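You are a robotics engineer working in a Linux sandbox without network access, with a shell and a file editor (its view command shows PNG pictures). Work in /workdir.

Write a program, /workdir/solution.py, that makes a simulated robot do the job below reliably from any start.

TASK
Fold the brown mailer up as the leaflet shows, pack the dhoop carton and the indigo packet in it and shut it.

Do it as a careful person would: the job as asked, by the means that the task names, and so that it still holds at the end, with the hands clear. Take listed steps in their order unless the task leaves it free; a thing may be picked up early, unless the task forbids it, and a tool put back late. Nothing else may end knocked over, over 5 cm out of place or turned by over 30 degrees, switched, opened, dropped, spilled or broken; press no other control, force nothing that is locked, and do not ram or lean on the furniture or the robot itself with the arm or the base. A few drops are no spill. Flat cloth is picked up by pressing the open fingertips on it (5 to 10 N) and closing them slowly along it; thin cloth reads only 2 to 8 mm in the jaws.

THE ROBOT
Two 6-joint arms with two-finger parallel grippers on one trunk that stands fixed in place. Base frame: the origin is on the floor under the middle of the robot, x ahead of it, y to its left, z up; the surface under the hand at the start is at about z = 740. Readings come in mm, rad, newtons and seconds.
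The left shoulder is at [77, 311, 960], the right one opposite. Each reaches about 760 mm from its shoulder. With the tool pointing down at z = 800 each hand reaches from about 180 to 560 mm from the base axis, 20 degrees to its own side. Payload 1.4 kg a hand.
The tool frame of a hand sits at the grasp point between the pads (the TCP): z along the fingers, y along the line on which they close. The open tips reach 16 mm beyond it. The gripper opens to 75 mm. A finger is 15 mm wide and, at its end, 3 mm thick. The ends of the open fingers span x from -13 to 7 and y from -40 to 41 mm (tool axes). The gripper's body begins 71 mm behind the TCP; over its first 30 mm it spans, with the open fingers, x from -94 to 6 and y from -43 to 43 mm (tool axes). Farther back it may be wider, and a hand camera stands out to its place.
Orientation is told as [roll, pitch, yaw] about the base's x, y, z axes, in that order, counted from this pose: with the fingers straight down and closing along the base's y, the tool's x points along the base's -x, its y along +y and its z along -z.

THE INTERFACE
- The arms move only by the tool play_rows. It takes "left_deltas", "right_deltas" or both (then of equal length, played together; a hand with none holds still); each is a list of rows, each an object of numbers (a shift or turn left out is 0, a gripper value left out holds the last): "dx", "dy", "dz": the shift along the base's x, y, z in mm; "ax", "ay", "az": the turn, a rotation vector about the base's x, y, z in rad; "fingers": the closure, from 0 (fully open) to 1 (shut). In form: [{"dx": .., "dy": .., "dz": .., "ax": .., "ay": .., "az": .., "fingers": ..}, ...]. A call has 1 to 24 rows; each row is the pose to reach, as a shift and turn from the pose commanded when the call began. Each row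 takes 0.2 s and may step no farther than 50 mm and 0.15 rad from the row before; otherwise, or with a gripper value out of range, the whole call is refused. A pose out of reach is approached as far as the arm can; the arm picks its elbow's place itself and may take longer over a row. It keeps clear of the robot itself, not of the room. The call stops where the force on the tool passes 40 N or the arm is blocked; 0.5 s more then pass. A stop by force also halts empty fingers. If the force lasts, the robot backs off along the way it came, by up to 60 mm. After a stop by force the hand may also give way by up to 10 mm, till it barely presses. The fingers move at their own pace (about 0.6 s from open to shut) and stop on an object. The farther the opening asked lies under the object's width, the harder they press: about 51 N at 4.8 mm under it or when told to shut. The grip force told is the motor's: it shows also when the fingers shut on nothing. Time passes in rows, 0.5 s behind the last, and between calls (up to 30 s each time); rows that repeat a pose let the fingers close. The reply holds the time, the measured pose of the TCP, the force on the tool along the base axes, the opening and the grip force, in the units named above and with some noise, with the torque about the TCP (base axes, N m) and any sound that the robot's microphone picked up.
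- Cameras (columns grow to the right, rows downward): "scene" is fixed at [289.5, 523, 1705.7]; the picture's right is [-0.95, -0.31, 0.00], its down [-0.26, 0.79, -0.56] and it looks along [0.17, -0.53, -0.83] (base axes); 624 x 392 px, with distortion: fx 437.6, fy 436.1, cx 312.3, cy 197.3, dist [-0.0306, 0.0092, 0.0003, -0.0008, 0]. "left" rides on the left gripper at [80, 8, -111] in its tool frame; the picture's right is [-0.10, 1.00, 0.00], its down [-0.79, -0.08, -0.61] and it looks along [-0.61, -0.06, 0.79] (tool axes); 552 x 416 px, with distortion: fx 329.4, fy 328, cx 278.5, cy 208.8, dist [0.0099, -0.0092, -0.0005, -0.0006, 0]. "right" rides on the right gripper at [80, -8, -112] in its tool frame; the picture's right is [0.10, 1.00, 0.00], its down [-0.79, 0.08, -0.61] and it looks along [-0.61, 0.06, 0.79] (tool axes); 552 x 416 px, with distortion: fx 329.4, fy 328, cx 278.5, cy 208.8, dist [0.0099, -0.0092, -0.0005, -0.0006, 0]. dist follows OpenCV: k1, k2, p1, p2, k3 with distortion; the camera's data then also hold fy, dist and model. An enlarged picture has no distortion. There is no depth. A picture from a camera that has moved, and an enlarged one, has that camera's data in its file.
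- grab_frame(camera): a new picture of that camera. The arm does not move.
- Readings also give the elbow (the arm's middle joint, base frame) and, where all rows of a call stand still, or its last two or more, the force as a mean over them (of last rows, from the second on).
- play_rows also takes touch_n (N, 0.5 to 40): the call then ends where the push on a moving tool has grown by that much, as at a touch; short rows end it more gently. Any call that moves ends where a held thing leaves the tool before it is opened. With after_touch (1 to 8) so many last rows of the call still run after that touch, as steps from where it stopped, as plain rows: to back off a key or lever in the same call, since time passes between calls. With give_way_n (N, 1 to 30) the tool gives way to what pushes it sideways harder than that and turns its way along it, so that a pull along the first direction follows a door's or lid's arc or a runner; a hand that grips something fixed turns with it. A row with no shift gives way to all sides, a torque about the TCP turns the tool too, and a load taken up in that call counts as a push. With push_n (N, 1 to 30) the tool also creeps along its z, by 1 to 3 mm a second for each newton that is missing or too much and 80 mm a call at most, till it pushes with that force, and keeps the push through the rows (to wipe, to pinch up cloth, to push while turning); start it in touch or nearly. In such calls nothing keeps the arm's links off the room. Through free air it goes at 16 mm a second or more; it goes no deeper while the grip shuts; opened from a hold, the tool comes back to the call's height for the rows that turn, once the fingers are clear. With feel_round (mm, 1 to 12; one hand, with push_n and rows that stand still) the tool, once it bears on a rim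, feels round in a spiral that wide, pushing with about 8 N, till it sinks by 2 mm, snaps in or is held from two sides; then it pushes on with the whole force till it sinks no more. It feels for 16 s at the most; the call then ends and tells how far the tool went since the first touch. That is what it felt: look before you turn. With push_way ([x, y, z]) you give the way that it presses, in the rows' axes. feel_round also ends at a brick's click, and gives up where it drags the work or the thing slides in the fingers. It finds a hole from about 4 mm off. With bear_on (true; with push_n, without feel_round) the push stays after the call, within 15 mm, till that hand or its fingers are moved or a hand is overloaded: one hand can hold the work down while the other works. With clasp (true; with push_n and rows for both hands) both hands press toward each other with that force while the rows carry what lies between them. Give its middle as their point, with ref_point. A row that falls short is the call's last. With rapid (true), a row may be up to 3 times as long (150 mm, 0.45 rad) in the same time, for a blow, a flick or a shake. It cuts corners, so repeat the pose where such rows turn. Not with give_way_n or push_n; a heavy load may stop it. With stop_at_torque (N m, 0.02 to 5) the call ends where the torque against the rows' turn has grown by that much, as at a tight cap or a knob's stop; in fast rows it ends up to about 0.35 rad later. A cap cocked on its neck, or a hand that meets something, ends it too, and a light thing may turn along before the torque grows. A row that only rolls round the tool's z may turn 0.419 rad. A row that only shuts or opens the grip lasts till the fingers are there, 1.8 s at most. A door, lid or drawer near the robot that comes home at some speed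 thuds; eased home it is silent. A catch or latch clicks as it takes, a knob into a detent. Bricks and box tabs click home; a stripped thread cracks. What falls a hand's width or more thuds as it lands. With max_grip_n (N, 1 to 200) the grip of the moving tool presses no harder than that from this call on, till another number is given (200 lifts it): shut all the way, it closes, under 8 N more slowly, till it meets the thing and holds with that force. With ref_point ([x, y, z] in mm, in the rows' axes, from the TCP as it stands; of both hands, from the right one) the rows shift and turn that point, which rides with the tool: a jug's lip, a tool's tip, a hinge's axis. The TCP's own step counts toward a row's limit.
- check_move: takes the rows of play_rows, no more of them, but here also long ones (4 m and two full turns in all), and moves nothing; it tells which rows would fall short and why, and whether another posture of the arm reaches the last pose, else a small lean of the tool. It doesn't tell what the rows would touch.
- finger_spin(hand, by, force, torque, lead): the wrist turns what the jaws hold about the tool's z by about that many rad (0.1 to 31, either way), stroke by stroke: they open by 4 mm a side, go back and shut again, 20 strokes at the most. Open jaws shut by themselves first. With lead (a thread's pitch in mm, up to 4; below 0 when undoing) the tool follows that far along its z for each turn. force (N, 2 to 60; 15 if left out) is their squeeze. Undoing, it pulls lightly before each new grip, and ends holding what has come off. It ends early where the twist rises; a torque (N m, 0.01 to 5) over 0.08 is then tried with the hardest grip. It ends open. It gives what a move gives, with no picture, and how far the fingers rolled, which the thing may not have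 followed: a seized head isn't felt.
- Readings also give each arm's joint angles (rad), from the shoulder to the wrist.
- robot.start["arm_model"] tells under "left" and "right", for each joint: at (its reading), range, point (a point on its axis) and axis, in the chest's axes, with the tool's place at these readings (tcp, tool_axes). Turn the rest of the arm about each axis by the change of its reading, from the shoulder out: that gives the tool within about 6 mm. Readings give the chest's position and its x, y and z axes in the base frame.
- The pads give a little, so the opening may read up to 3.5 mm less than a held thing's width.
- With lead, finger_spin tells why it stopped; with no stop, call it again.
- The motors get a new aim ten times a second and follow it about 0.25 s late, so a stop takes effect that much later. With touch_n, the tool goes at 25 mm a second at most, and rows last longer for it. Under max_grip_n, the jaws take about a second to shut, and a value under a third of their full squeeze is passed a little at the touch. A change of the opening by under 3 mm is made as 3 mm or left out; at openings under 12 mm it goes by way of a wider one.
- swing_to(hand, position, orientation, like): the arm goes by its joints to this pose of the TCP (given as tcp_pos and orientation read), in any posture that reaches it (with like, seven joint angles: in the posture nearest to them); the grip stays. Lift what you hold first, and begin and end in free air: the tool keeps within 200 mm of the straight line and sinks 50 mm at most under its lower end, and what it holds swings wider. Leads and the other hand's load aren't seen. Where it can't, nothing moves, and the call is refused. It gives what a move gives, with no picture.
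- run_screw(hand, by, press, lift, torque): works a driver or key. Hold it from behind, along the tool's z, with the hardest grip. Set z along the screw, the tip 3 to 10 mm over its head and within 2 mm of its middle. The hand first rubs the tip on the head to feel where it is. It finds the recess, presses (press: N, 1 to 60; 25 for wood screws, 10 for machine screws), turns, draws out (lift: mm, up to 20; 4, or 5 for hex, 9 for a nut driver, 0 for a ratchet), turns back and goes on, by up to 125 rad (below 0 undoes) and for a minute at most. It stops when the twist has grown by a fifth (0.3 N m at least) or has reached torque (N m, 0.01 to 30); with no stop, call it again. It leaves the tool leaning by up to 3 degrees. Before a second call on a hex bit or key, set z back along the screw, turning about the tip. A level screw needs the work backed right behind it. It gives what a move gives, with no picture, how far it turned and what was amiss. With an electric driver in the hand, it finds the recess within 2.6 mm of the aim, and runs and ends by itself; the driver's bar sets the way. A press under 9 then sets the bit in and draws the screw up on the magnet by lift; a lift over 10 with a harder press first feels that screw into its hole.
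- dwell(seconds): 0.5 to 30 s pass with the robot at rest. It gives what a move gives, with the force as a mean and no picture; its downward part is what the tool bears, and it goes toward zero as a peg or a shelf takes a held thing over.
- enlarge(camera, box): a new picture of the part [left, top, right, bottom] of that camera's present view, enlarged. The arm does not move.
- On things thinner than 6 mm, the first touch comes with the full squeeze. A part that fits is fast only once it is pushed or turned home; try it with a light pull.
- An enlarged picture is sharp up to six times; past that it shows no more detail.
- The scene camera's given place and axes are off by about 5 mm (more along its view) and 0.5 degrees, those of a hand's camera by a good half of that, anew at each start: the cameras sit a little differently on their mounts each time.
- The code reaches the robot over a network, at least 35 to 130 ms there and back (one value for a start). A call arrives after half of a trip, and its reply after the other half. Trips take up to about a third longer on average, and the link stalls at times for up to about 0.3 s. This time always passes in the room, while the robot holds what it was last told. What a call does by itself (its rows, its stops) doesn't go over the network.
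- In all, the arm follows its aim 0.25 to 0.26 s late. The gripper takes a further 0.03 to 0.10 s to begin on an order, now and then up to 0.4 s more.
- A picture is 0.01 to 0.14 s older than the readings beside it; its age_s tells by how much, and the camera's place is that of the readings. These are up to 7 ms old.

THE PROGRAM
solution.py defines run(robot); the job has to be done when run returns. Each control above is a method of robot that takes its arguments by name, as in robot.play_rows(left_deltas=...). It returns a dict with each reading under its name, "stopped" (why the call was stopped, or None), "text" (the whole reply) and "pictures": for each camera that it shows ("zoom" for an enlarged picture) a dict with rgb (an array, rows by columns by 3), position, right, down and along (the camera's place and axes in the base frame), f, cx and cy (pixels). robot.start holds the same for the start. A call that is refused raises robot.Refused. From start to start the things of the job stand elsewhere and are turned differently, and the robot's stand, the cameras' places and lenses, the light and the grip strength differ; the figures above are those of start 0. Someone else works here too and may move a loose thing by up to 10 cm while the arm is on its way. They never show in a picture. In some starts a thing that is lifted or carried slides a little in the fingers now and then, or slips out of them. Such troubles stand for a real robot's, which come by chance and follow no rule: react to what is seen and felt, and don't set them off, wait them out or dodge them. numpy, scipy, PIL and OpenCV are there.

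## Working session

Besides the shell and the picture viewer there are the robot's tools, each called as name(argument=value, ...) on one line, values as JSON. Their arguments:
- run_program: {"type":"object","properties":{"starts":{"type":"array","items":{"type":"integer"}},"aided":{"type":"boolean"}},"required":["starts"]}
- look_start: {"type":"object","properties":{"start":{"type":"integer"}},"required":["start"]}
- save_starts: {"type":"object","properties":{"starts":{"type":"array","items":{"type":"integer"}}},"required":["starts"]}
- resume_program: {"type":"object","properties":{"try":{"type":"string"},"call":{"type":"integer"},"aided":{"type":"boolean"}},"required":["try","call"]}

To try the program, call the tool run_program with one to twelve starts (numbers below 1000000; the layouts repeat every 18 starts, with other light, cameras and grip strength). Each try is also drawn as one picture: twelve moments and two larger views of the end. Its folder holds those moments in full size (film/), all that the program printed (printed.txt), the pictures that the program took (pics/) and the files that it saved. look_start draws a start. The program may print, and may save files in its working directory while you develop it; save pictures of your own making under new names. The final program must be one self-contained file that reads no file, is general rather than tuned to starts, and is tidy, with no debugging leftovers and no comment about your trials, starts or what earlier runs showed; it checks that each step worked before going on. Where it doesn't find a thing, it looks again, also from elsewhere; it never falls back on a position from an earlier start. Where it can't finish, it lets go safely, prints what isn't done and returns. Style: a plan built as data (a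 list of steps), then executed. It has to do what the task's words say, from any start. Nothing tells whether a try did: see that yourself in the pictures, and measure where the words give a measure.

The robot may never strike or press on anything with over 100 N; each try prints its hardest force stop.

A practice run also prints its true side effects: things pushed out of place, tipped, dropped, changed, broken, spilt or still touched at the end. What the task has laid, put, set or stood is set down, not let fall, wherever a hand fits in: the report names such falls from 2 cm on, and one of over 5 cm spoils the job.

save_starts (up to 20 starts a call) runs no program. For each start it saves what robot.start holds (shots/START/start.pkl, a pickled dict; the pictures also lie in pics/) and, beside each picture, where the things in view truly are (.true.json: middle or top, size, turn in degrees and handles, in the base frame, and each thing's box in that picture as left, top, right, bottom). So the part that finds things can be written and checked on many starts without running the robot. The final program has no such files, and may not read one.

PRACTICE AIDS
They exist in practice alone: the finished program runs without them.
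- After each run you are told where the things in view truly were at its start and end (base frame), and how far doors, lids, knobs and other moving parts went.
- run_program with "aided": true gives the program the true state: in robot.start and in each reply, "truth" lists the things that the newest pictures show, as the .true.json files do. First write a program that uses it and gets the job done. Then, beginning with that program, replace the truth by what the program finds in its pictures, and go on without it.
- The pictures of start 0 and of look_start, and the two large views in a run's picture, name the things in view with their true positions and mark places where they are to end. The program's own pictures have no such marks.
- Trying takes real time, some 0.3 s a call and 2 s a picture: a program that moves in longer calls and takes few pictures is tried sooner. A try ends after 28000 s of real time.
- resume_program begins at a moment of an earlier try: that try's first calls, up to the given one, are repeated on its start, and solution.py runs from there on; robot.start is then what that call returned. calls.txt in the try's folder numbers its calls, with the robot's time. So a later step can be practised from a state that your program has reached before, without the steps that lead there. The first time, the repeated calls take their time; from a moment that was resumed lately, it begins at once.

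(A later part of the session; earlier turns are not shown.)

```bash
cd /workdir && cat src/k_lid.py && cat src/z_plan.py
```

```text
# ---------------------------------------------------------------------------------------------------
# Steps: the lid
# ---------------------------------------------------------------------------------------------------

WING_SWEEP = ((0, 55, 1), (20, 55, 3.5), (45, 55, 3.5), (70, 55, 3), (95, 55, 3), (120, 52, 3),
              (140, 38, 2), (160, 24, 1))      # angle, opening, force
RAISED, ENTERED = 40, 67                      # the lid's angle as the tuck flap is bent, and once that is in


def on_lid(box, side, s, v, off=0):
    """The point `s` from the lid's crease and `v` to a side, `off` the lid toward its inside."""
    return box.point('lid', LID_U + s, SIDES[side] * v, HALF_CARD + off)


def along_lid(box, side, slant=74, skew=0):
    """The tool's turn in the plane of the lid, pointing in from a side; `skew` eases the wrist."""
    return box.axes('lid') @ pointing((-cos(slant), -sin(slant) * SIDES[side], -sin(skew)), -X)


def standing(box, angle):
    """The mailer with its lid at an angle from the table."""
    return box.but(lid=angle - box['back'])


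def by_lid_edge(box, opening=0, force=(0, 0, 0)):
    return Aim(on_lid(box, 'right', 68, 84), along_lid(box, 'right'), opening, force)


def by_folded_wing(box, side, force=(0, 0, 0)):
    return Aim(on_lid(box, side, 58, 56, 1.5), along_lid(box, side), 0, force, TIP * Z)


def behind_wing(box, side, angle, opening, force=0, gap=0):
    """The tip of the finger that is on the lid's inside, on the outside of a wing."""
    wing, turn = f'{side}_wing', along_lid(box, side)
    box = box.but(**{wing: angle})
    return Aim(box.point(wing, LID_U + 58, SIDES[side] * (WING_V + 35), -1 - gap), turn, opening,
               force * box.axes(wing)[:, 2], (0, np.sign(turn[:, 1] @ box.axes('lid')[:, 2]) * (opening / 2 + 1), TIP))


def aside(box, side, aim):
    """An aim drawn back from the lid."""
    return replace(aim.backed(55), turn=along_lid(box, side, skew=10))


def come_beside_lid(job):
    box = standing(job.box, max(88, job.box['back'] + job.box['lid']))
    job.hands.travel({side: over(box, (10, 250 * sign, 240), hand_turn(side, 35, 10))
                      for side, sign in SIDES.items()}, rest=0)
    job.hands.travel({side: Aim(on_lid(box, side, 90, 205), along_lid(box, side, 62, 10), 60) for side in SIDES})


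def bring_to_middle(job):
    hold_wall(job, 'left')
    job.carry(way_between(job.box, placed(job, 395, y=0))[1:], down=1, step=12)
    lift_off(job, 'left')
    job.look_over()


def in_the_middle(job):
    return lies_at(job.box, placed(job, 395, y=0), 21)


def raise_lid(job):
    """The right hand grips the lid across the crease of its wing, and stands it up."""
    hands, box = job.hands, job.box
    angle = box['back'] + box['lid']
    meeting = by_lid_edge(standing(box, angle + 3), 60)
    hands.move({'right': [aside(standing(box, max(angle, 82)), 'right', meeting.backed(17)),
                          replace(meeting, turn=along_lid(standing(box, max(angle, 72)), 'right', skew=4))]})
    angles = np.linspace(max(angle, 64), 94, 4)
    hands.move({'right': [by_lid_edge(standing(box, angles[0]))]}, rest=3)
    hands.check_grip(['right'])
    hands.move({'right': [by_lid_edge(standing(box, each), force=-Z) for each in angles[1:]]})
    job.box = standing(box, 94)


def pinch_wings(job, sides, holder=None):
    """Sweeps wings over and pinches them to the lid. The push on a single one is taken up by the other hand."""
    hands, box = job.hands, job.box
    first = max(0, min(box[f'{side}_wing'] for side in sides) - 5)
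    behind = {side: behind_wing(box, side, first, 55, gap=15) for side in sides}
    hands.move({side: [aside(box, side, aim), aim] for side, aim in behind.items()})
    sweeps = {side: [behind_wing(box, side, *each) for each in WING_SWEEP if each[0] >= first] for side in sides}
    if holder:
        sweeps[OTHER[sides[0]]] = [holder.pushing(holder.force - 0.6 * aim.force, aim.point)
                                   for aim in sweeps[sides[0]]]
    hands.move(sweeps, step=9)
    hands.move({side: [by_folded_wing(box, side)] for side in sides}, rest=4)
    hands.check_grip(sides, 3.2, 10)
    job.box = box.but(**{f'{side}_wing': 172 for side in sides})


def fold_wings(job):
    """Folds both wings flat onto the lid. The left hand keeps its pinch, and with it the lid."""
    hands = job.hands
    job.look_over()
    if job.box['lid'] < 0 and not in_the_middle(job):
        bring_to_middle(job)
    come_beside_lid(job)
    if job.box['right_wing'] > 45:
        pinch_wings(job, list(SIDES))
    else:
        raise_lid(job)
        pinch_wings(job, ['left'], by_lid_edge(job.box, force=-0.5 * Z))
        hands.move({'right': [by_lid_edge(job.box, AJAR)]}, rest=2)
        hands.move({'right': [aside(job.box, 'right', by_lid_edge(job.box, AJAR).backed(35))]})
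        pinch_wings(job, ['right'], by_folded_wing(job.box, 'left', 0 * Z))
    hands.wait(SETTING_TIME)
    leaving = [behind_wing(job.box, 'right', *each) for each in ((150, 40), (125, 55), (100, 60), (100, 60, 0, 20))]
    hands.move({'right': leaving + [aside(job.box, 'right', leaving[-1])]}, step=15)
    job.box = job.box.but(right_wing=103)
    job.note_hold('left')


def behind_flap(box, lid, flap, reach=47, force=0, gap=0):
    """The right fingertips on the outside of the tuck flap, `reach` from its crease."""
    box = box.but(lid=lid, flap=flap)
    ahead = np.interp(lid + min(flap, 115), (40, 150, 175), (15, 45, 60))
    return Aim(box.point('flap', FLAP_U + reach, 10, HALF_CARD - 5 - gap),
               box.ground[:3, :3] @ hand_turn('right', 25, ahead), 0, force * box.axes('flap')[:, 2], TIP * Z)


def on_top(box, lid, s, force=0, gap=0):
    """The right fingertips on the outside of the lid."""
    box = box.but(lid=lid)
    return Aim(on_lid(box, 'right', s, 5, -2 - gap), box.ground[:3, :3] @ hand_turn('right', 15, 15), 0,
               force * (box.axes('lid')[:, 2] - Z) / 2, TIP * Z)


def tuck_flap_in(job):
    """The right hand bends the tuck flap against the wings, and keeps it there as the left lowers the lid."""
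    hands, box = job.hands, job.box
    hold = np.linalg.inv(box.frame('lid')) @ hands.tool('left')

    def push(*path):
        sweep = [behind_flap(box, *each) for each in path]
        tools = [box.but(lid=each[0]).frame('lid') @ hold for each in path]
        hands.move({'right': sweep, 'left': [Aim(tool[:3, 3], tool[:3, :3], 0).pushing(-2 * Z - aim.force, aim.point)
                                             for tool, aim in zip(tools, sweep)]}, step=12)

    def flap_felt():
        s, _, off = apply(hold @ np.linalg.inv(hands.tool('left')) @ hands.tool('right'), TIP * Z)
        return np.degrees(np.arctan2(off - HALF_CARD, s - FLAP_U)) + 6

    lid, flap, force = box['lid'], box['flap'], 3.5
    hands.travel({'right': behind_flap(box, lid, flap, 70, gap=35).shifted(-100 * Y)}, rest=0)
    hands.move({'right': [behind_flap(box, lid, flap, gap=gap) for gap in (25, 8)]}, rest=2)
    hands.insist('right', behind_flap(box, lid, flap, gap=8))
    for _ in range(20):
        push((lid, flap + 14, 47 - flap / 25, force))
        before, flap = flap, flap_felt()
        force = min(force + 1, 8) if flap < before + 5 else 3.5
        if flap > 103:
            break
    else:
        raise Trouble('the tuck flap does not bend')
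    push((lid, 125, 42, 6.5))
    push((50, 128, 40, 7))
    push((56, 128, 38, 7), (60, 128, 36, 7))
    push((64, 122, 32, 6), (ENTERED + 1, 112, 28, 4))
    push((ENTERED + 1, 100, 28, 0, 15), (ENTERED + 1, 100, -65, 0, 35))
    entered = box.but(lid=ENTERED, flap=101)
    job.look_over(entered, sides=['right'], others=[entered.but(flap=60), entered.but(lid=58)])


def flap_is_in(job):
    return job.box['flap'] > 85 and job.box['lid'] > ENTERED - 5


def lower_lid(job):
    """The left hand brings the lid down by its folded wing, till the tuck flap is in."""
    if 'left' not in job.holds:
        fold_wings(job)
    for _ in range(3):
        box = placed(job, 450, y=0, lid=RAISED, flap=min(job.box['flap'], 60))
        way = way_between(job.box.but(lid=RAISED), box)[2:]
        ready = over(box, (-20, -230, 220), hand_turn('right', 35, 10), contact=TIP * Z)
        job.hands.move({'left': [by_folded_wing(each, 'left', -2 * Z) for each in way], 'right': [ready] * 3}, step=25)
        job.look_over(box, sides=['right'], flap=20, lid=5)
        tuck_flap_in(job)
        if flap_is_in(job):
            return
    raise Trouble('the tuck flap does not go in')


def leave_wing(job):
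    """The left hand slips off its wing, tilted so that it doesn't lift the lid."""
    hands, box = job.hands, job.box
    del job.holds['left']
    hands.move({'left': [hands.here('left')]}, step=10)
    here = hands.here('left')
    leaving = Aim(apply(here.pose, TIP * Z), about(box.ground[:3, 0], 12) @ here.turn, 22, contact=TIP * Z)
    hands.move({'left': [leaving]}, step=5, rest=2)
    clear = over(box, (0, 220, 150), hand_turn('left', 50, 20), contact=TIP * Z)
    hands.move({'left': [leaving.backed(70), clear]}, step=12)


def shut_lid(job):
    """Once the tuck flap is in, the right hand takes the lid over and presses it home."""
    if not flap_is_in(job):
        lower_lid(job)
    hands, box, lid = job.hands, job.box, job.box['lid']
    hands.travel({'right': on_top(box, lid, 26, gap=50)}, rest=0)
    hands.move({'right': [on_top(box, lid, 26, gap=12)]}, step=15, rest=0)
    hands.move({'right': [on_top(box, lid, 26, 7)]}, step=6)
    if 'left' in job.holds:
        leave_wing(job)
    for lid, force in ((75, 11), (83, 15), (90, 20)):
        hands.move({'right': [on_top(box, lid, 26, force)]}, step=6)
    hands.move({'right': [on_top(box, 90, 26, gap=25), on_top(box, 90, 92, gap=25)]}, step=20, rest=0)
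    hands.move({'right': [on_top(box, 90, 92), on_top(box, 90, 92, 10)]}, step=6, rest=3)
    hands.move({'right': [on_top(box, 90, 92, gap=5), on_top(box, 90, 92, gap=80)]}, step=20)
    shut = box.but(lid=90, flap=90, left_wing=100, right_wing=100)
    job.look_over(shut, others=[shut.but(lid=70, flap=100), shut.but(lid=54, flap=60)])


# ---------------------------------------------------------------------------------------------------
# The plan
# ---------------------------------------------------------------------------------------------------

ATTEMPTS = 4


@dataclass
class Step:
    name: str
    act: Callable
    done: Callable
    halfway: tuple = ()      # folds with which a failed attempt may leave the mailer


def folded(crease, least):
    return lambda job: job.box[crease] > least


def latched(side):
    return lambda job: side in job.latched


def rocked():
    return [dict(back=30)] + [dict(back=angle, pitch=angle) for angle in (24, 28, 32)]


def half_rolled(side):
    return [dict(zip((f'{side}_outer', f'{side}_top', f'{side}_inner'), folds))
            for folds in ((40, 0, 34), (50, 35, 70), (50, 55, 40), (68, 35, 75), (88, 65, 112))]


def half_shut():
    return [dict(lid=lid, flap=flap, left_wing=103, right_wing=103)
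            for lid, flap in ((-15, 0), (15, 0), (15, 60), (54, 0), (54, 60), (70, 100))]


def cleared(item):
    return lambda job: item in job.cleared


def packed(item):
    return lambda job: item in job.packed


PLAN = [
    Step('find the blank', calibrate, lambda job: job.room is not None),
    *(Step(f'see that the {item.name} is out of the way', partial(clear_the_way, item=item), cleared(item))
      for item in (DHOOP, INDIGO)),
    Step('raise the side flaps', raise_side_flaps, side_flaps_raised),
    Step('bring the blank to the work place', bring_to_place, at_work_place),
    Step('crease the back wall', crease_back_wall, folded('back', 20), rocked()),
    Step('fold up the front wall', fold_front_wall, folded('front', 72), rocked()),
    Step('fold up the back wall', fold_back_wall, back_wall_folded,
         [dict(back=30, lid=0), dict(back=30, lid=45), dict(back=55, lid=0)]),
    *(Step(f'fold in the {side} {wall} ear', partial(fold_ear, side=side, wall=wall), folded(f'{side}_{wall}_ear', 76))
      for side in SIDES for wall in ('back', 'front')),
    *(Step(f'fold the {side} side wall', partial(fold_side, side=side), latched(side), half_rolled(side))
      for side in SIDES),
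    Step('bring the mailer to the middle', bring_to_middle, in_the_middle),
    *(Step(f'pack the {item.name}', partial(pack, item=item), packed(item)) for item in (DHOOP, INDIGO)),
    Step('fold the wings', fold_wings, folded('right_wing', 90),
         [dict(lid=-20, left_wing=left, right_wing=right) for left, right in ((0, 0), (103, 0), (103, 103))]),
    Step('shut the lid', shut_lid, folded('lid', 81), half_shut()),
]


def let_go(job):
    """Sets down what is carried. Then each hand, a holding one last, is eased, opened and drawn back and up."""
    hands, holding = job.hands, list(job.holds)
    job.holds.clear()
    with suppress(*job.mishaps):
        put_back(job)
    for side in [side for side in SIDES if side not in holding] + holding[::-1]:
        with suppress(*job.mishaps):
            hands.release(side, min(WIDEST, max(hands.opening(side) + 8, 24)))
        for _ in range(2):
            here = hands.here(side)
            if here.point[2] < TABLE + 165:
                with suppress(*job.mishaps):
                    hands.move({side: [here.backed(70), here.backed(70).shifted(100 * Z)]}, step=20)


def take_stock(job, step):
    let_go(job)
    if job.room is not None:
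        box = job.box.but(pitch=0)
        job.look_over(box, others=[box.but(**folds) for folds in step.halfway], x=25, y=25, yaw=10,
                      **dict.fromkeys(CREASES, 20))


def carry_out(job, step):
    for job.attempt in range(ATTEMPTS):
        try:
            if job.attempt:
                take_stock(job, step)
            if not step.done(job):
                step.act(job)
            if step.done(job):
                return True
            print(f'{step.name}: it did not work')
        except job.mishaps as trouble:
            print(f'{step.name}: {trouble}')
    return False


def run(robot):
    job = Job(robot)
    for index, step in enumerate(PLAN):
        if not carry_out(job, step):
            let_go(job)
            print('Not done:', '; '.join(each.name for each in PLAN[index:]))
            break
```

```bash
cd /workdir && cat src/a_geometry.py src/b_arms.py
```

```text
"""Fold the brown mailer, pack the dhoop carton and the indigo packet in it, and shut it.

The hand cameras are first calibrated on the flat blank. From then on a hinged model of the mailer is
fitted to their pictures between the moves, and every move is laid out on that model. Card springs back
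by about two fifths, so each crease is folded well past its final angle and held there for a while.

Lengths are in mm, forces in N and angles in degrees (joint angles in rad).
"""
import re
from contextlib import suppress
from copy import copy
from dataclasses import dataclass, replace
from functools import cached_property, partial
from itertools import combinations_with_replacement, product
from typing import Callable

import cv2
import numpy as np
from scipy.optimize import least_squares
from scipy.spatial.transform import Rotation

TABLE = 740.0
SIDES = {'left': 1, 'right': -1}
OTHER = {'left': 'right', 'right': 'left'}


class Trouble(Exception):
    """Something did not go as it should; the step is begun anew."""


# ---------------------------------------------------------------------------------------------------
# Vectors and poses
# ---------------------------------------------------------------------------------------------------

def vec(*values):
    return np.array(values, float)


X, Y, Z = np.eye(3)


def sin(degrees):
    return np.sin(np.radians(degrees))


def cos(degrees):
    return np.cos(np.radians(degrees))


def rotation(vector):
    return cv2.Rodrigues(np.array(vector, float))[0]


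def rotation_vector(turn):
    return Rotation.from_matrix(turn).as_rotvec()


def about(axis, degrees):
    return rotation(np.radians(degrees) * np.asarray(axis, float))


def pose(turn=np.eye(3), point=(0, 0, 0)):
    matrix = np.eye(4)
    matrix[:3, :3], matrix[:3, 3] = turn, point
    return matrix


def swing(turn, centre):
    """The pose that turns things about `centre`."""
    return pose(turn, centre - turn @ centre)


def apply(matrix, points):
    return np.asarray(points, float) @ matrix[:3, :3].T + matrix[:3, 3]


def difference(target, source):
    """Shift and rotation vector, in base axes, that take one pose to another."""
    return np.r_[target[:3, 3] - source[:3, 3], rotation_vector(target[:3, :3] @ source[:3, :3].T)]


def nudged(source, twist):
    return pose(rotation(twist[3:]) @ source[:3, :3], source[:3, 3] + twist[:3])


def corners(*spans):
    return np.array(list(product(*spans)), float)


# ---------------------------------------------------------------------------------------------------
# The mailer. Its own axes start at the middle of its floor: u toward the lid, v to the left.
# ---------------------------------------------------------------------------------------------------

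HALF_CARD = 1.5
FLOOR_U, LID_U, FLAP_U = 56.4, 121.5, 230.8
EAR_V, WING_V, OUTER_V, TOP_V, INNER_V, END_V = 90.0, 82.2, 93.3, 158.4, 165.1, 226.5


@dataclass
class Panel:
    parent: str
    crease: tuple
    outward: tuple
    outline: list


def blank_panels():
    def whole(half):
        return half + [(u, -v) for u, v in reversed(half) if v]

    panels = {
        'floor': Panel('', (0, 0), (0, 0), whole([(-FLOOR_U, OUTER_V), (FLOOR_U, OUTER_V)])),
        'front': Panel('floor', (-FLOOR_U, 0), (-1, 0), whole(
            [(-111, 0), (-113, 6), (-117, 9.5), (-121.4, 10.5), (-121.4, EAR_V), (-FLOOR_U, EAR_V)])),
        'back': Panel('floor', (FLOOR_U, 0), (1, 0), whole([(FLOOR_U, EAR_V), (LID_U, EAR_V)])),
        'lid': Panel('back', (LID_U, 0), (1, 0), whole([(LID_U, WING_V), (FLAP_U, WING_V)])),
        'flap': Panel('lid', (FLAP_U, 0), (1, 0), whole(
            [(FLAP_U, 77), (266, 77), (274.5, 75.3), (281.5, 70.6), (286.3, 63.5), (288, 55)])),
    }
    ear = [(119.4, EAR_V), (117.5, 117), (103.5, 141.5), (63, 141.5), (59.3, 137.5), (59.3, EAR_V)]
    wing = [(123.5, WING_V), (125, 91), (129, 101), (135.5, 110), (144, 118.5), (155, 127.5),
            (169.5, 137.5), (203.5, 137.5), (222.8, WING_V)]
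    for side, sign in SIDES.items():
        for name, parent, outline in (
                ('front_ear', 'front', [(-u, v) for u, v in ear]),
                ('back_ear', 'back', ear),
                ('wing', 'lid', wing),
                ('outer', 'floor', [(-57.5, OUTER_V), (-57.5, TOP_V), (57.5, TOP_V), (57.5, OUTER_V)]),
                ('top', f'{side}_outer', [(-53.3, TOP_V), (-53.1, INNER_V), (53.1, INNER_V), (53.3, TOP_V)]),
                ('inner', f'{side}_top', [(-53.1, INNER_V), (-50.5, END_V), (50.5, END_V), (53.1, INNER_V)])):
            panels[f'{side}_{name}'] = Panel(parent, (0, sign * outline[0][1]), (0, sign),
                                             [(u, sign * v) for u, v in outline])
    return panels


PANELS = blank_panels()
INDEX = {name: index for index, name in enumerate(PANELS)}
CREASES = list(PANELS)[1:]
PLACE = ['x', 'y', 'z', 'yaw', 'pitch', 'roll']


class Shape(dict):
    """Where the mailer lies and how far each panel is folded up from its parent.

    A pitch above 0 lifts the front about the back crease, one below 0 the back about the front crease.
    """

    @classmethod
    def flat(cls, **place):
        return cls(dict.fromkeys(PLACE + CREASES, 0.0), **place)

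    def but(self, side=None, **changes):
        """A changed copy; with `side`, plain names like `inner` mean that side's panel."""
        return Shape(self, **{name if name in self else f'{side}_{name}': value
                              for name, value in changes.items()})

    @cached_property
    def ground(self):
        """The mailer's level frame on the table."""
        return pose(about(Z, self['yaw']), (self['x'], self['y'], TABLE))

    @cached_property
    def frames(self):
        """For each panel, the pose that takes points of the flat blank to the base frame."""
        pivot = vec(FLOOR_U * np.sign(self['pitch']), 0, HALF_CARD)
        frames = [self.ground @ pose(about(X, self['roll']), self['z'] * Z) @ swing(about(Y, self['pitch']), pivot)]
        for name in CREASES:
            panel = PANELS[name]
            turn = about((panel.outward[1], -panel.outward[0], 0), self[name])
            frames.append(frames[INDEX[panel.parent]] @ swing(turn, vec(*panel.crease, HALF_CARD)))
        return np.array(frames)

    def frame(self, panel):
        return self.frames[INDEX[panel]]

    def axes(self, panel):
        return self.frame(panel)[:3, :3]

    def point(self, panel, u, v, height=HALF_CARD):
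        return apply(self.frame(panel), (u, v, height))

    def outline(self):
        return np.array([self.point(name, u, v) for name, panel in PANELS.items() for u, v in panel.outline])


# ---------------------------------------------------------------------------------------------------
# The arms
# ---------------------------------------------------------------------------------------------------

DOWN = np.diag([-1.0, 1.0, -1.0])
WIDEST = 75.0
TIP = 16.0
LINK_RADIUS = 36.0
CAMERA, GAZE = vec(80, 0, -111), vec(-0.44, 0, 0.9)      # in the tool frame
JOINTS = [0, 1, 3, 4, 5, 6]
JOINT_STIFFNESS = vec(70, 80, 80, 11, 9, 5)          # N m per rad
SHELF_FRONT, SHELF_TOP = 164.0, 862.0                # the plate that the shoulders stand on
SHOULDER_RADIUS = 68.0
FINGER_SECTIONS = [(TIP, -6, 2), (0, -21, 6), (-20, -39, 14), (-40, -60, 25), (-56, -94, 30)]  # z, least x, depth


def hand_turn(side, lean=0, ahead=0, spin=0):
    """Fingers down, then spun, leant to the hand's own side, and pointed ahead."""
    sign = SIDES[side]
    return about(Y, -ahead) @ about(X, -sign * lean) @ about(Z, sign * spin) @ DOWN


def pointing(along, across):
    """The tool's turn with its z along one direction and its x toward another."""
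    z = vec(*along) / np.linalg.norm(along)
    x = vec(*across) - z * (z @ across)
    x /= np.linalg.norm(x)
    return np.column_stack([x, np.cross(z, x), z])


def lookout(side, target, distance=340, lean=30, ahead=-10, spin=0):
    """The aim from which a hand's camera sees `target` well clear of the open fingers."""
    return Aim(target, hand_turn(side, lean, ahead, spin), WIDEST, contact=CAMERA + distance * GAZE)


def hand_parts(opening):
    """Corner points of the fingers' pieces, the palm, the motor and the camera, in the tool frame."""
    gap = opening / 2
    sections = [corners((x, 6), (gap, gap + depth), (z,)) for z, x, depth in FINGER_SECTIONS]
    fingers = [np.vstack(pair) * (1, sign, 1) for pair in zip(sections, sections[1:]) for sign in (1, -1)]
    return fingers + [corners((-94, 6), (-45, 45), (-88, -58)), corners((-94, 6), (-gap - 30, gap + 30), (-68, -56)),
                      corners((-76, -13), (-31, 31), (-200, -88)), corners((-13, 93), (-20, 20), (-130, -106))]


@dataclass
class Aim:
    """A hand's goal: its `contact` point (tool frame) at `point`, pushing there with `force`."""
    point: np.ndarray
    turn: np.ndarray
    opening: float = None
    force: tuple = (0, 0, 0)
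    contact: tuple = (0, 0, 0)

    @property
    def pose(self):
        return pose(self.turn, self.point - self.turn @ self.contact)

    def shifted(self, shift):
        return replace(self, point=self.point + shift)

    def backed(self, distance):
        return self.shifted(-distance * self.turn[:, 2])

    def pushing(self, force, at):
        """The same pose, with a force that acts at the point `at`."""
        return replace(self, point=at, force=force, contact=apply(np.linalg.inv(self.pose), at))


class Arm:
    """Kinematics of one arm. A posture is the true joint angles: the readings plus `offsets`."""

    def __init__(self, side, start):
        model = start['arm_model'][side]
        chest = pose(np.array(start['chest axes']).T, start['chest position'])
        self.home = np.array(model['at'])[JOINTS]
        self.low, self.high = np.array(model['range'])[JOINTS].T
        self.points = apply(chest, model['point'])[JOINTS]
        self.axes = np.array(model['axis'])[JOINTS] @ chest[:3, :3].T
        self.axes /= np.linalg.norm(self.axes, axis=1, keepdims=True)
        self.tool = chest @ pose(Rotation.from_matrix(np.array(model['tool_axes']).T).as_matrix(), model['tcp'])
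        self.offsets, self.base = np.zeros(6), np.eye(4)

    @cached_property
    def usual(self):
        return self.posture_for(Aim(vec(400, self.points[0, 1], TABLE + 190), DOWN))[0]

    def calibrated(self, offsets, miss):
        """The arm with errors in its joints' readings. In its usual posture they turn the hand,
        but displace it only by the small `miss`."""
        arm = copy(self)
        drift = difference(self.forward(self.usual + offsets), self.forward(self.usual))[:3]
        arm.offsets, arm.base = offsets, pose(point=miss - drift)
        arm.low, arm.high = self.low + offsets.clip(min=0), self.high + offsets.clip(max=0)
        return arm

    def chain(self, posture):
        """The tool's pose, and a point and the direction of each joint's axis."""
        moved, points, axes = self.base, [], []
        for point, axis, angle in zip(self.points, self.axes, posture - self.home):
            points.append(apply(moved, point))
            axes.append(moved[:3, :3] @ axis)
            moved = moved @ swing(rotation(axis * angle), point)
        return moved @ self.tool, np.array(points), np.array(axes)

    def forward(self, posture):
        return self.chain(posture)[0]

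    def jacobian(self, posture, point):
        _, points, axes = self.chain(posture)
        return np.vstack([np.cross(axes, point - points).T, axes.T])

    def inverse(self, target, posture, overrun=0):
        """The posture nearest to `target` that is found from a given one, and what it misses by.
        Where a joint is at its end, the tool's turn gives way more than its place."""
        weights, low, high = vec(1, 1, 1, 100, 100, 100), self.low - overrun, self.high + overrun
        for _ in range(60):
            reached = self.forward(posture)
            error = difference(target, reached) * weights
            slope = self.jacobian(posture, reached[:3, 3]) * weights[:, None]
            slope *= np.where(error @ slope > 0, posture < high, posture > low)
            step = np.linalg.solve(slope.T @ slope + 25 * np.eye(6), slope.T @ error)
            if np.abs(step).max() < 5e-5:
                break
            posture = np.clip(posture + step * min(1, 0.4 / np.abs(step).max()), low, high)
        return posture, np.linalg.norm(error)

    def posture_read(self, tool, joints):
        """The posture in which the tool's pose and the joints read as given."""
        return self.inverse(self.base @ tool, joints, overrun=0.3)[0] + self.offsets

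    def posture_for(self, aim):
        x, y, _ = aim.pose[:3, 3] - self.points[0]
        for roll in (0, -1.5, 1.5):
            posture, miss = self.inverse(aim.pose, vec(np.arctan2(y, x), 0.5, 1.5, 1, 1.57, roll))
            if miss < 1:
                break
        return posture, miss

    def forearm(self, posture):
        """Points along the middle of the links from the elbow to the wrist."""
        tool, joints, _ = self.chain(posture)
        wrist = apply(tool, (-45, 0, -166))
        return np.array([joints[2], joints[3], wrist + 1.5 * (joints[4] - wrist), wrist])

    def room(self, aim):
        """How easily an aim is taken: the least of its margins to the joints' ends, the shelf and the shoulder."""
        posture, miss = self.posture_for(aim)
        if miss > 1:
            return -miss - 30
        hand = apply(aim.pose, np.vstack(hand_parts(WIDEST)))
        x, _, z = np.vstack([hand, self.forearm(posture) - LINK_RADIUS]).T
        return min(np.degrees(np.minimum(posture - self.low, self.high - posture)).min(),
                   np.maximum(x - SHELF_FRONT, z - SHELF_TOP).min() / 2,
                   (np.linalg.norm((hand - self.points[0])[:, :2], axis=1).min() - SHOULDER_RADIUS) / 2)

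    def easiest(self, choices, aims):
        """The first choice whose aims are all easy to take, or else the least hard one."""
        rooms = []
        for choice in choices:
            rooms.append(min(map(self.room, aims(choice))))
            if rooms[-1] > 7:
                break
        return choices[np.argmax(rooms)]

    def command(self, posture, aim):
        """The pose to ask for: the soft joints must be aimed beyond the posture to give the force."""
        torques = self.jacobian(posture, aim.point)[:3].T @ aim.force / 1000
        return np.linalg.inv(self.base) @ self.forward(posture + torques / JOINT_STIFFNESS - self.offsets)


class Hands:
    """Plays aims on the robot and keeps its last readings."""

    def __init__(self, robot):
        self.robot = robot
        self.arms = {side: Arm(side, robot.start) for side in SIDES}
        self.readings = robot.start
        self.commanded = {side: arm.tool for side, arm in self.arms.items()}
        self.unsure = set()
        self.clicks = 0

    def read_pose(self, side):
        turn = Rotation.from_euler('xyz', self.readings[f'{side}_orientation']).as_matrix() @ DOWN
        return pose(turn, self.readings[f'{side}_tcp_pos'])

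    def joints(self, side):
        return np.array(self.readings[f'{side}_joint angles'])[JOINTS]

    def posture(self, side):
        return self.arms[side].posture_read(self.read_pose(side), self.joints(side))

    def tool(self, side):
        """Where the tool truly is."""
        return self.arms[side].forward(self.posture(side))

    def here(self, side, opening=None):
        tool = self.tool(side)
        return Aim(tool[:3, 3], tool[:3, :3], opening)

    def opening(self, side):
        return self.readings[f'{side}_width']

    def force(self, side):
        return np.linalg.norm(self.readings[f'{side}_ft_force'])

    def parts(self, side):
        """Corner points of the pieces of a hand and of its forearm, in the base frame."""
        tool = self.tool(side)
        ends = self.arms[side].forearm(self.posture(side))[:, None] + LINK_RADIUS * corners(*[(-1, 1)] * 3)
        return ([apply(tool, part) for part in hand_parts(self.opening(side))]
                + [np.vstack(pair) for pair in zip(ends, ends[1:])])

    def wait(self, seconds):
        self.take(self.robot.dwell(seconds=seconds))

    def take(self, reply):
        self.readings = reply
        self.clicks += sum(line.count('click') for line in reply['text'].splitlines() if line.startswith('heard'))
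        return reply

    def set_jaws(self, sides, opening, grip=200, rest=1):
        """The jerk of the jaws on the card can count as a knock, which takes the push off both hands.
        It is then put on again, once."""
        poses = dict(self.commanded)
        work_jaws = partial(self.play, {side: [(poses[side], opening)] for side in sides}, 45, rest, max_grip_n=grip)
        try:
            work_jaws()
        except Trouble:
            self.play({side: [(poses[side], None)] for side in SIDES}, 4, 2)
            work_jaws()

    def release(self, side, opening):
        """Takes the push off a hand, so that it doesn't jump, and opens it."""
        self.move({side: [self.here(side)]}, step=10)
        self.set_jaws([side], opening, rest=2)

    def pinch(self, sides, least=1.0, most=4.5, grip=200):
        """Shuts the jaws and makes sure that something of the right thickness is between them."""
        self.set_jaws(sides, 0, grip, rest=1 if grip > 50 else 8)
        self.check_grip(sides, least, most)

    def pinch_lightly(self, side):
        """Thin card is first met with the full squeeze, which doesn't always ease off again."""
        for _ in range(5):
            self.set_jaws([side], 0, grip=4, rest=14)
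            self.check_grip([side])
            if self.readings[f'{side}_grip_force'] < 10:
                break
            self.set_jaws([side], 14, rest=2)

    def check_grip(self, sides, least=1.0, most=4.5):
        for side in sides:
            if not least < self.opening(side) < most:
                raise Trouble(f'the {side} hand holds {self.opening(side)} mm')

    def move(self, paths, step=40, rest=1, **options):
        """Takes each hand straight from aim to aim, `step` mm a row, and rests at the last."""
        stations = {}
        for side, aims in paths.items():
            arm, posture = self.arms[side], self.posture(side)
            stations[side] = []
            for aim in aims:
                source = arm.forward(posture)
                twist = difference(aim.pose, source)
                for share in np.linspace(0, 1, 2 + int(np.linalg.norm(twist[3:]) / 0.3))[1:]:
                    posture, _ = arm.inverse(nudged(source, twist * share), posture)
                stations[side].append((arm.command(posture, aim), aim.opening))
        self.play(stations, step, rest, **options)

    def insist(self, side, aim, axes=(1, 1, 1), within=2):
        """Aims on by what the hand still misses along some axes, to get through a resistance of unknown size."""
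        for _ in range(4):
            miss = difference(aim.pose, self.tool(side)) * (*axes, 0, 0, 0)
            if np.linalg.norm(miss) > within:
                self.play({side: [(nudged(self.commanded[side], miss), None)]}, 4, 2)

    def travel(self, aims, rest=2):
        """Takes each hand to one aim through free air, joint by joint."""
        stations = {}
        for side, aim in aims.items():
            arm = self.arms[side]
            way = np.linspace(self.posture(side), arm.posture_for(aim)[0], 5)[1:]
            stations[side] = [(arm.command(posture, aim), aim.opening) for posture in way]
        self.play(stations, 45, rest)
        for side in sorted(self.unsure & set(aims)):
            self.restate(side, stations[side][-1][0])

    def restate(self, side, goal):
        """Rows count from the commanded pose, which is known only roughly after a stop. So it is given anew."""
        angles = Rotation.from_matrix(goal[:3, :3] @ DOWN).as_euler('xyz')
        with suppress(self.robot.Refused):
            self.take(self.robot.swing_to(hand=side, position=goal[:3, 3].tolist(), orientation=angles.tolist(),
                                          like=self.readings[f'{side}_joint angles']))
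            self.commanded[side] = goal
            self.unsure.remove(side)

    def play(self, stations, step, rest, **options):
        """Takes the hands through commanded poses, each with an opening, in as many calls as it takes."""
        for _ in range(25):
            rows = {side: path + path[-1:] * rest for side, path in self.rows_through(stations, step).items()}
            done = self.play_once({side: path[:24] for side, path in rows.items()}, options)
            stations, step, rest = {side: path[done:] for side, path in rows.items()}, 45, 0
            if not all(stations.values()):
                return
        raise Trouble('the hands do not get on')

    def rows_through(self, stations, step):
        rows = {side: [(self.commanded[side], None)] for side in stations}
        for goals in zip(*stations.values()):
            twists = [difference(goal, rows[side][-1][0]) for side, (goal, _) in zip(stations, goals)]
            count = 1 + int(max(max(np.linalg.norm(t[:3]) / step, np.linalg.norm(t[3:]) / 0.13) for t in twists))
            for side, twist, (_, opening) in zip(stations, twists, goals):
                source = rows[side][-1][0]
                rows[side] += [(nudged(source, twist * (k + 1) / count), opening) for k in range(count)]
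        return {side: path[1:] for side, path in rows.items()}

    def play_once(self, rows, options):
        """Makes one call and keeps track of the commanded poses. Returns the number of rows that are done with."""
        leads = {side: difference(self.commanded[side], self.read_pose(side)) for side in rows}
        deltas = {f'{side}_deltas': [self.row(side, *goal) for goal in path] for side, path in rows.items()}
        reply = self.take(self.robot.play_rows(**deltas, **options))
        if reply['stopped']:
            self.commanded = {side: self.read_pose(side) for side in SIDES}
            self.unsure = set(SIDES)
            if 'left the tool' not in reply['stopped']:
                raise Trouble(reply['stopped'])
            return int(re.search(r'row (\d+)', reply['stopped'])[1]) - 1
        short = re.findall(r'(left|right) hand out of reach.*?row (\d+)(.*?)short by ([\d.]+) mm and ([\d.]+)',
                           reply['text'])
        done = int(short[0][1]) if short else max(map(len, rows.values()))
        before = self.commanded | {side: path[done - 2][0] for side, path in rows.items() if done > 1}
        self.commanded |= {side: path[done - 1][0] for side, path in rows.items()}
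        for side, _, reason, distance, angle in short:
            self.unsure.add(side)
            if 'would meet' in reason:      # the arm has stopped on its way
                back = difference(before[side], self.commanded[side])
                length = np.linalg.norm(back[:3]) + 100 * np.linalg.norm(back[3:]) + 1e-6
                share = min(1, (float(distance) + 100 * float(angle)) / length)
                self.commanded[side] = nudged(self.commanded[side], back * share)
            else:
                self.commanded[side] = nudged(self.read_pose(side), leads.get(side, np.zeros(6)))
        for side, _, _, distance, _ in short:
            if float(distance) > 20:
                raise Trouble(f'the {side} hand could not get to its aim')
        return done

    def row(self, side, goal, opening):
        row = dict(zip(('dx', 'dy', 'dz', 'ax', 'ay', 'az'), difference(goal, self.commanded[side]).tolist()))
        if opening is not None:
            row['fingers'] = float(np.clip(1 - opening / WIDEST, 0, 1))
        return row
```

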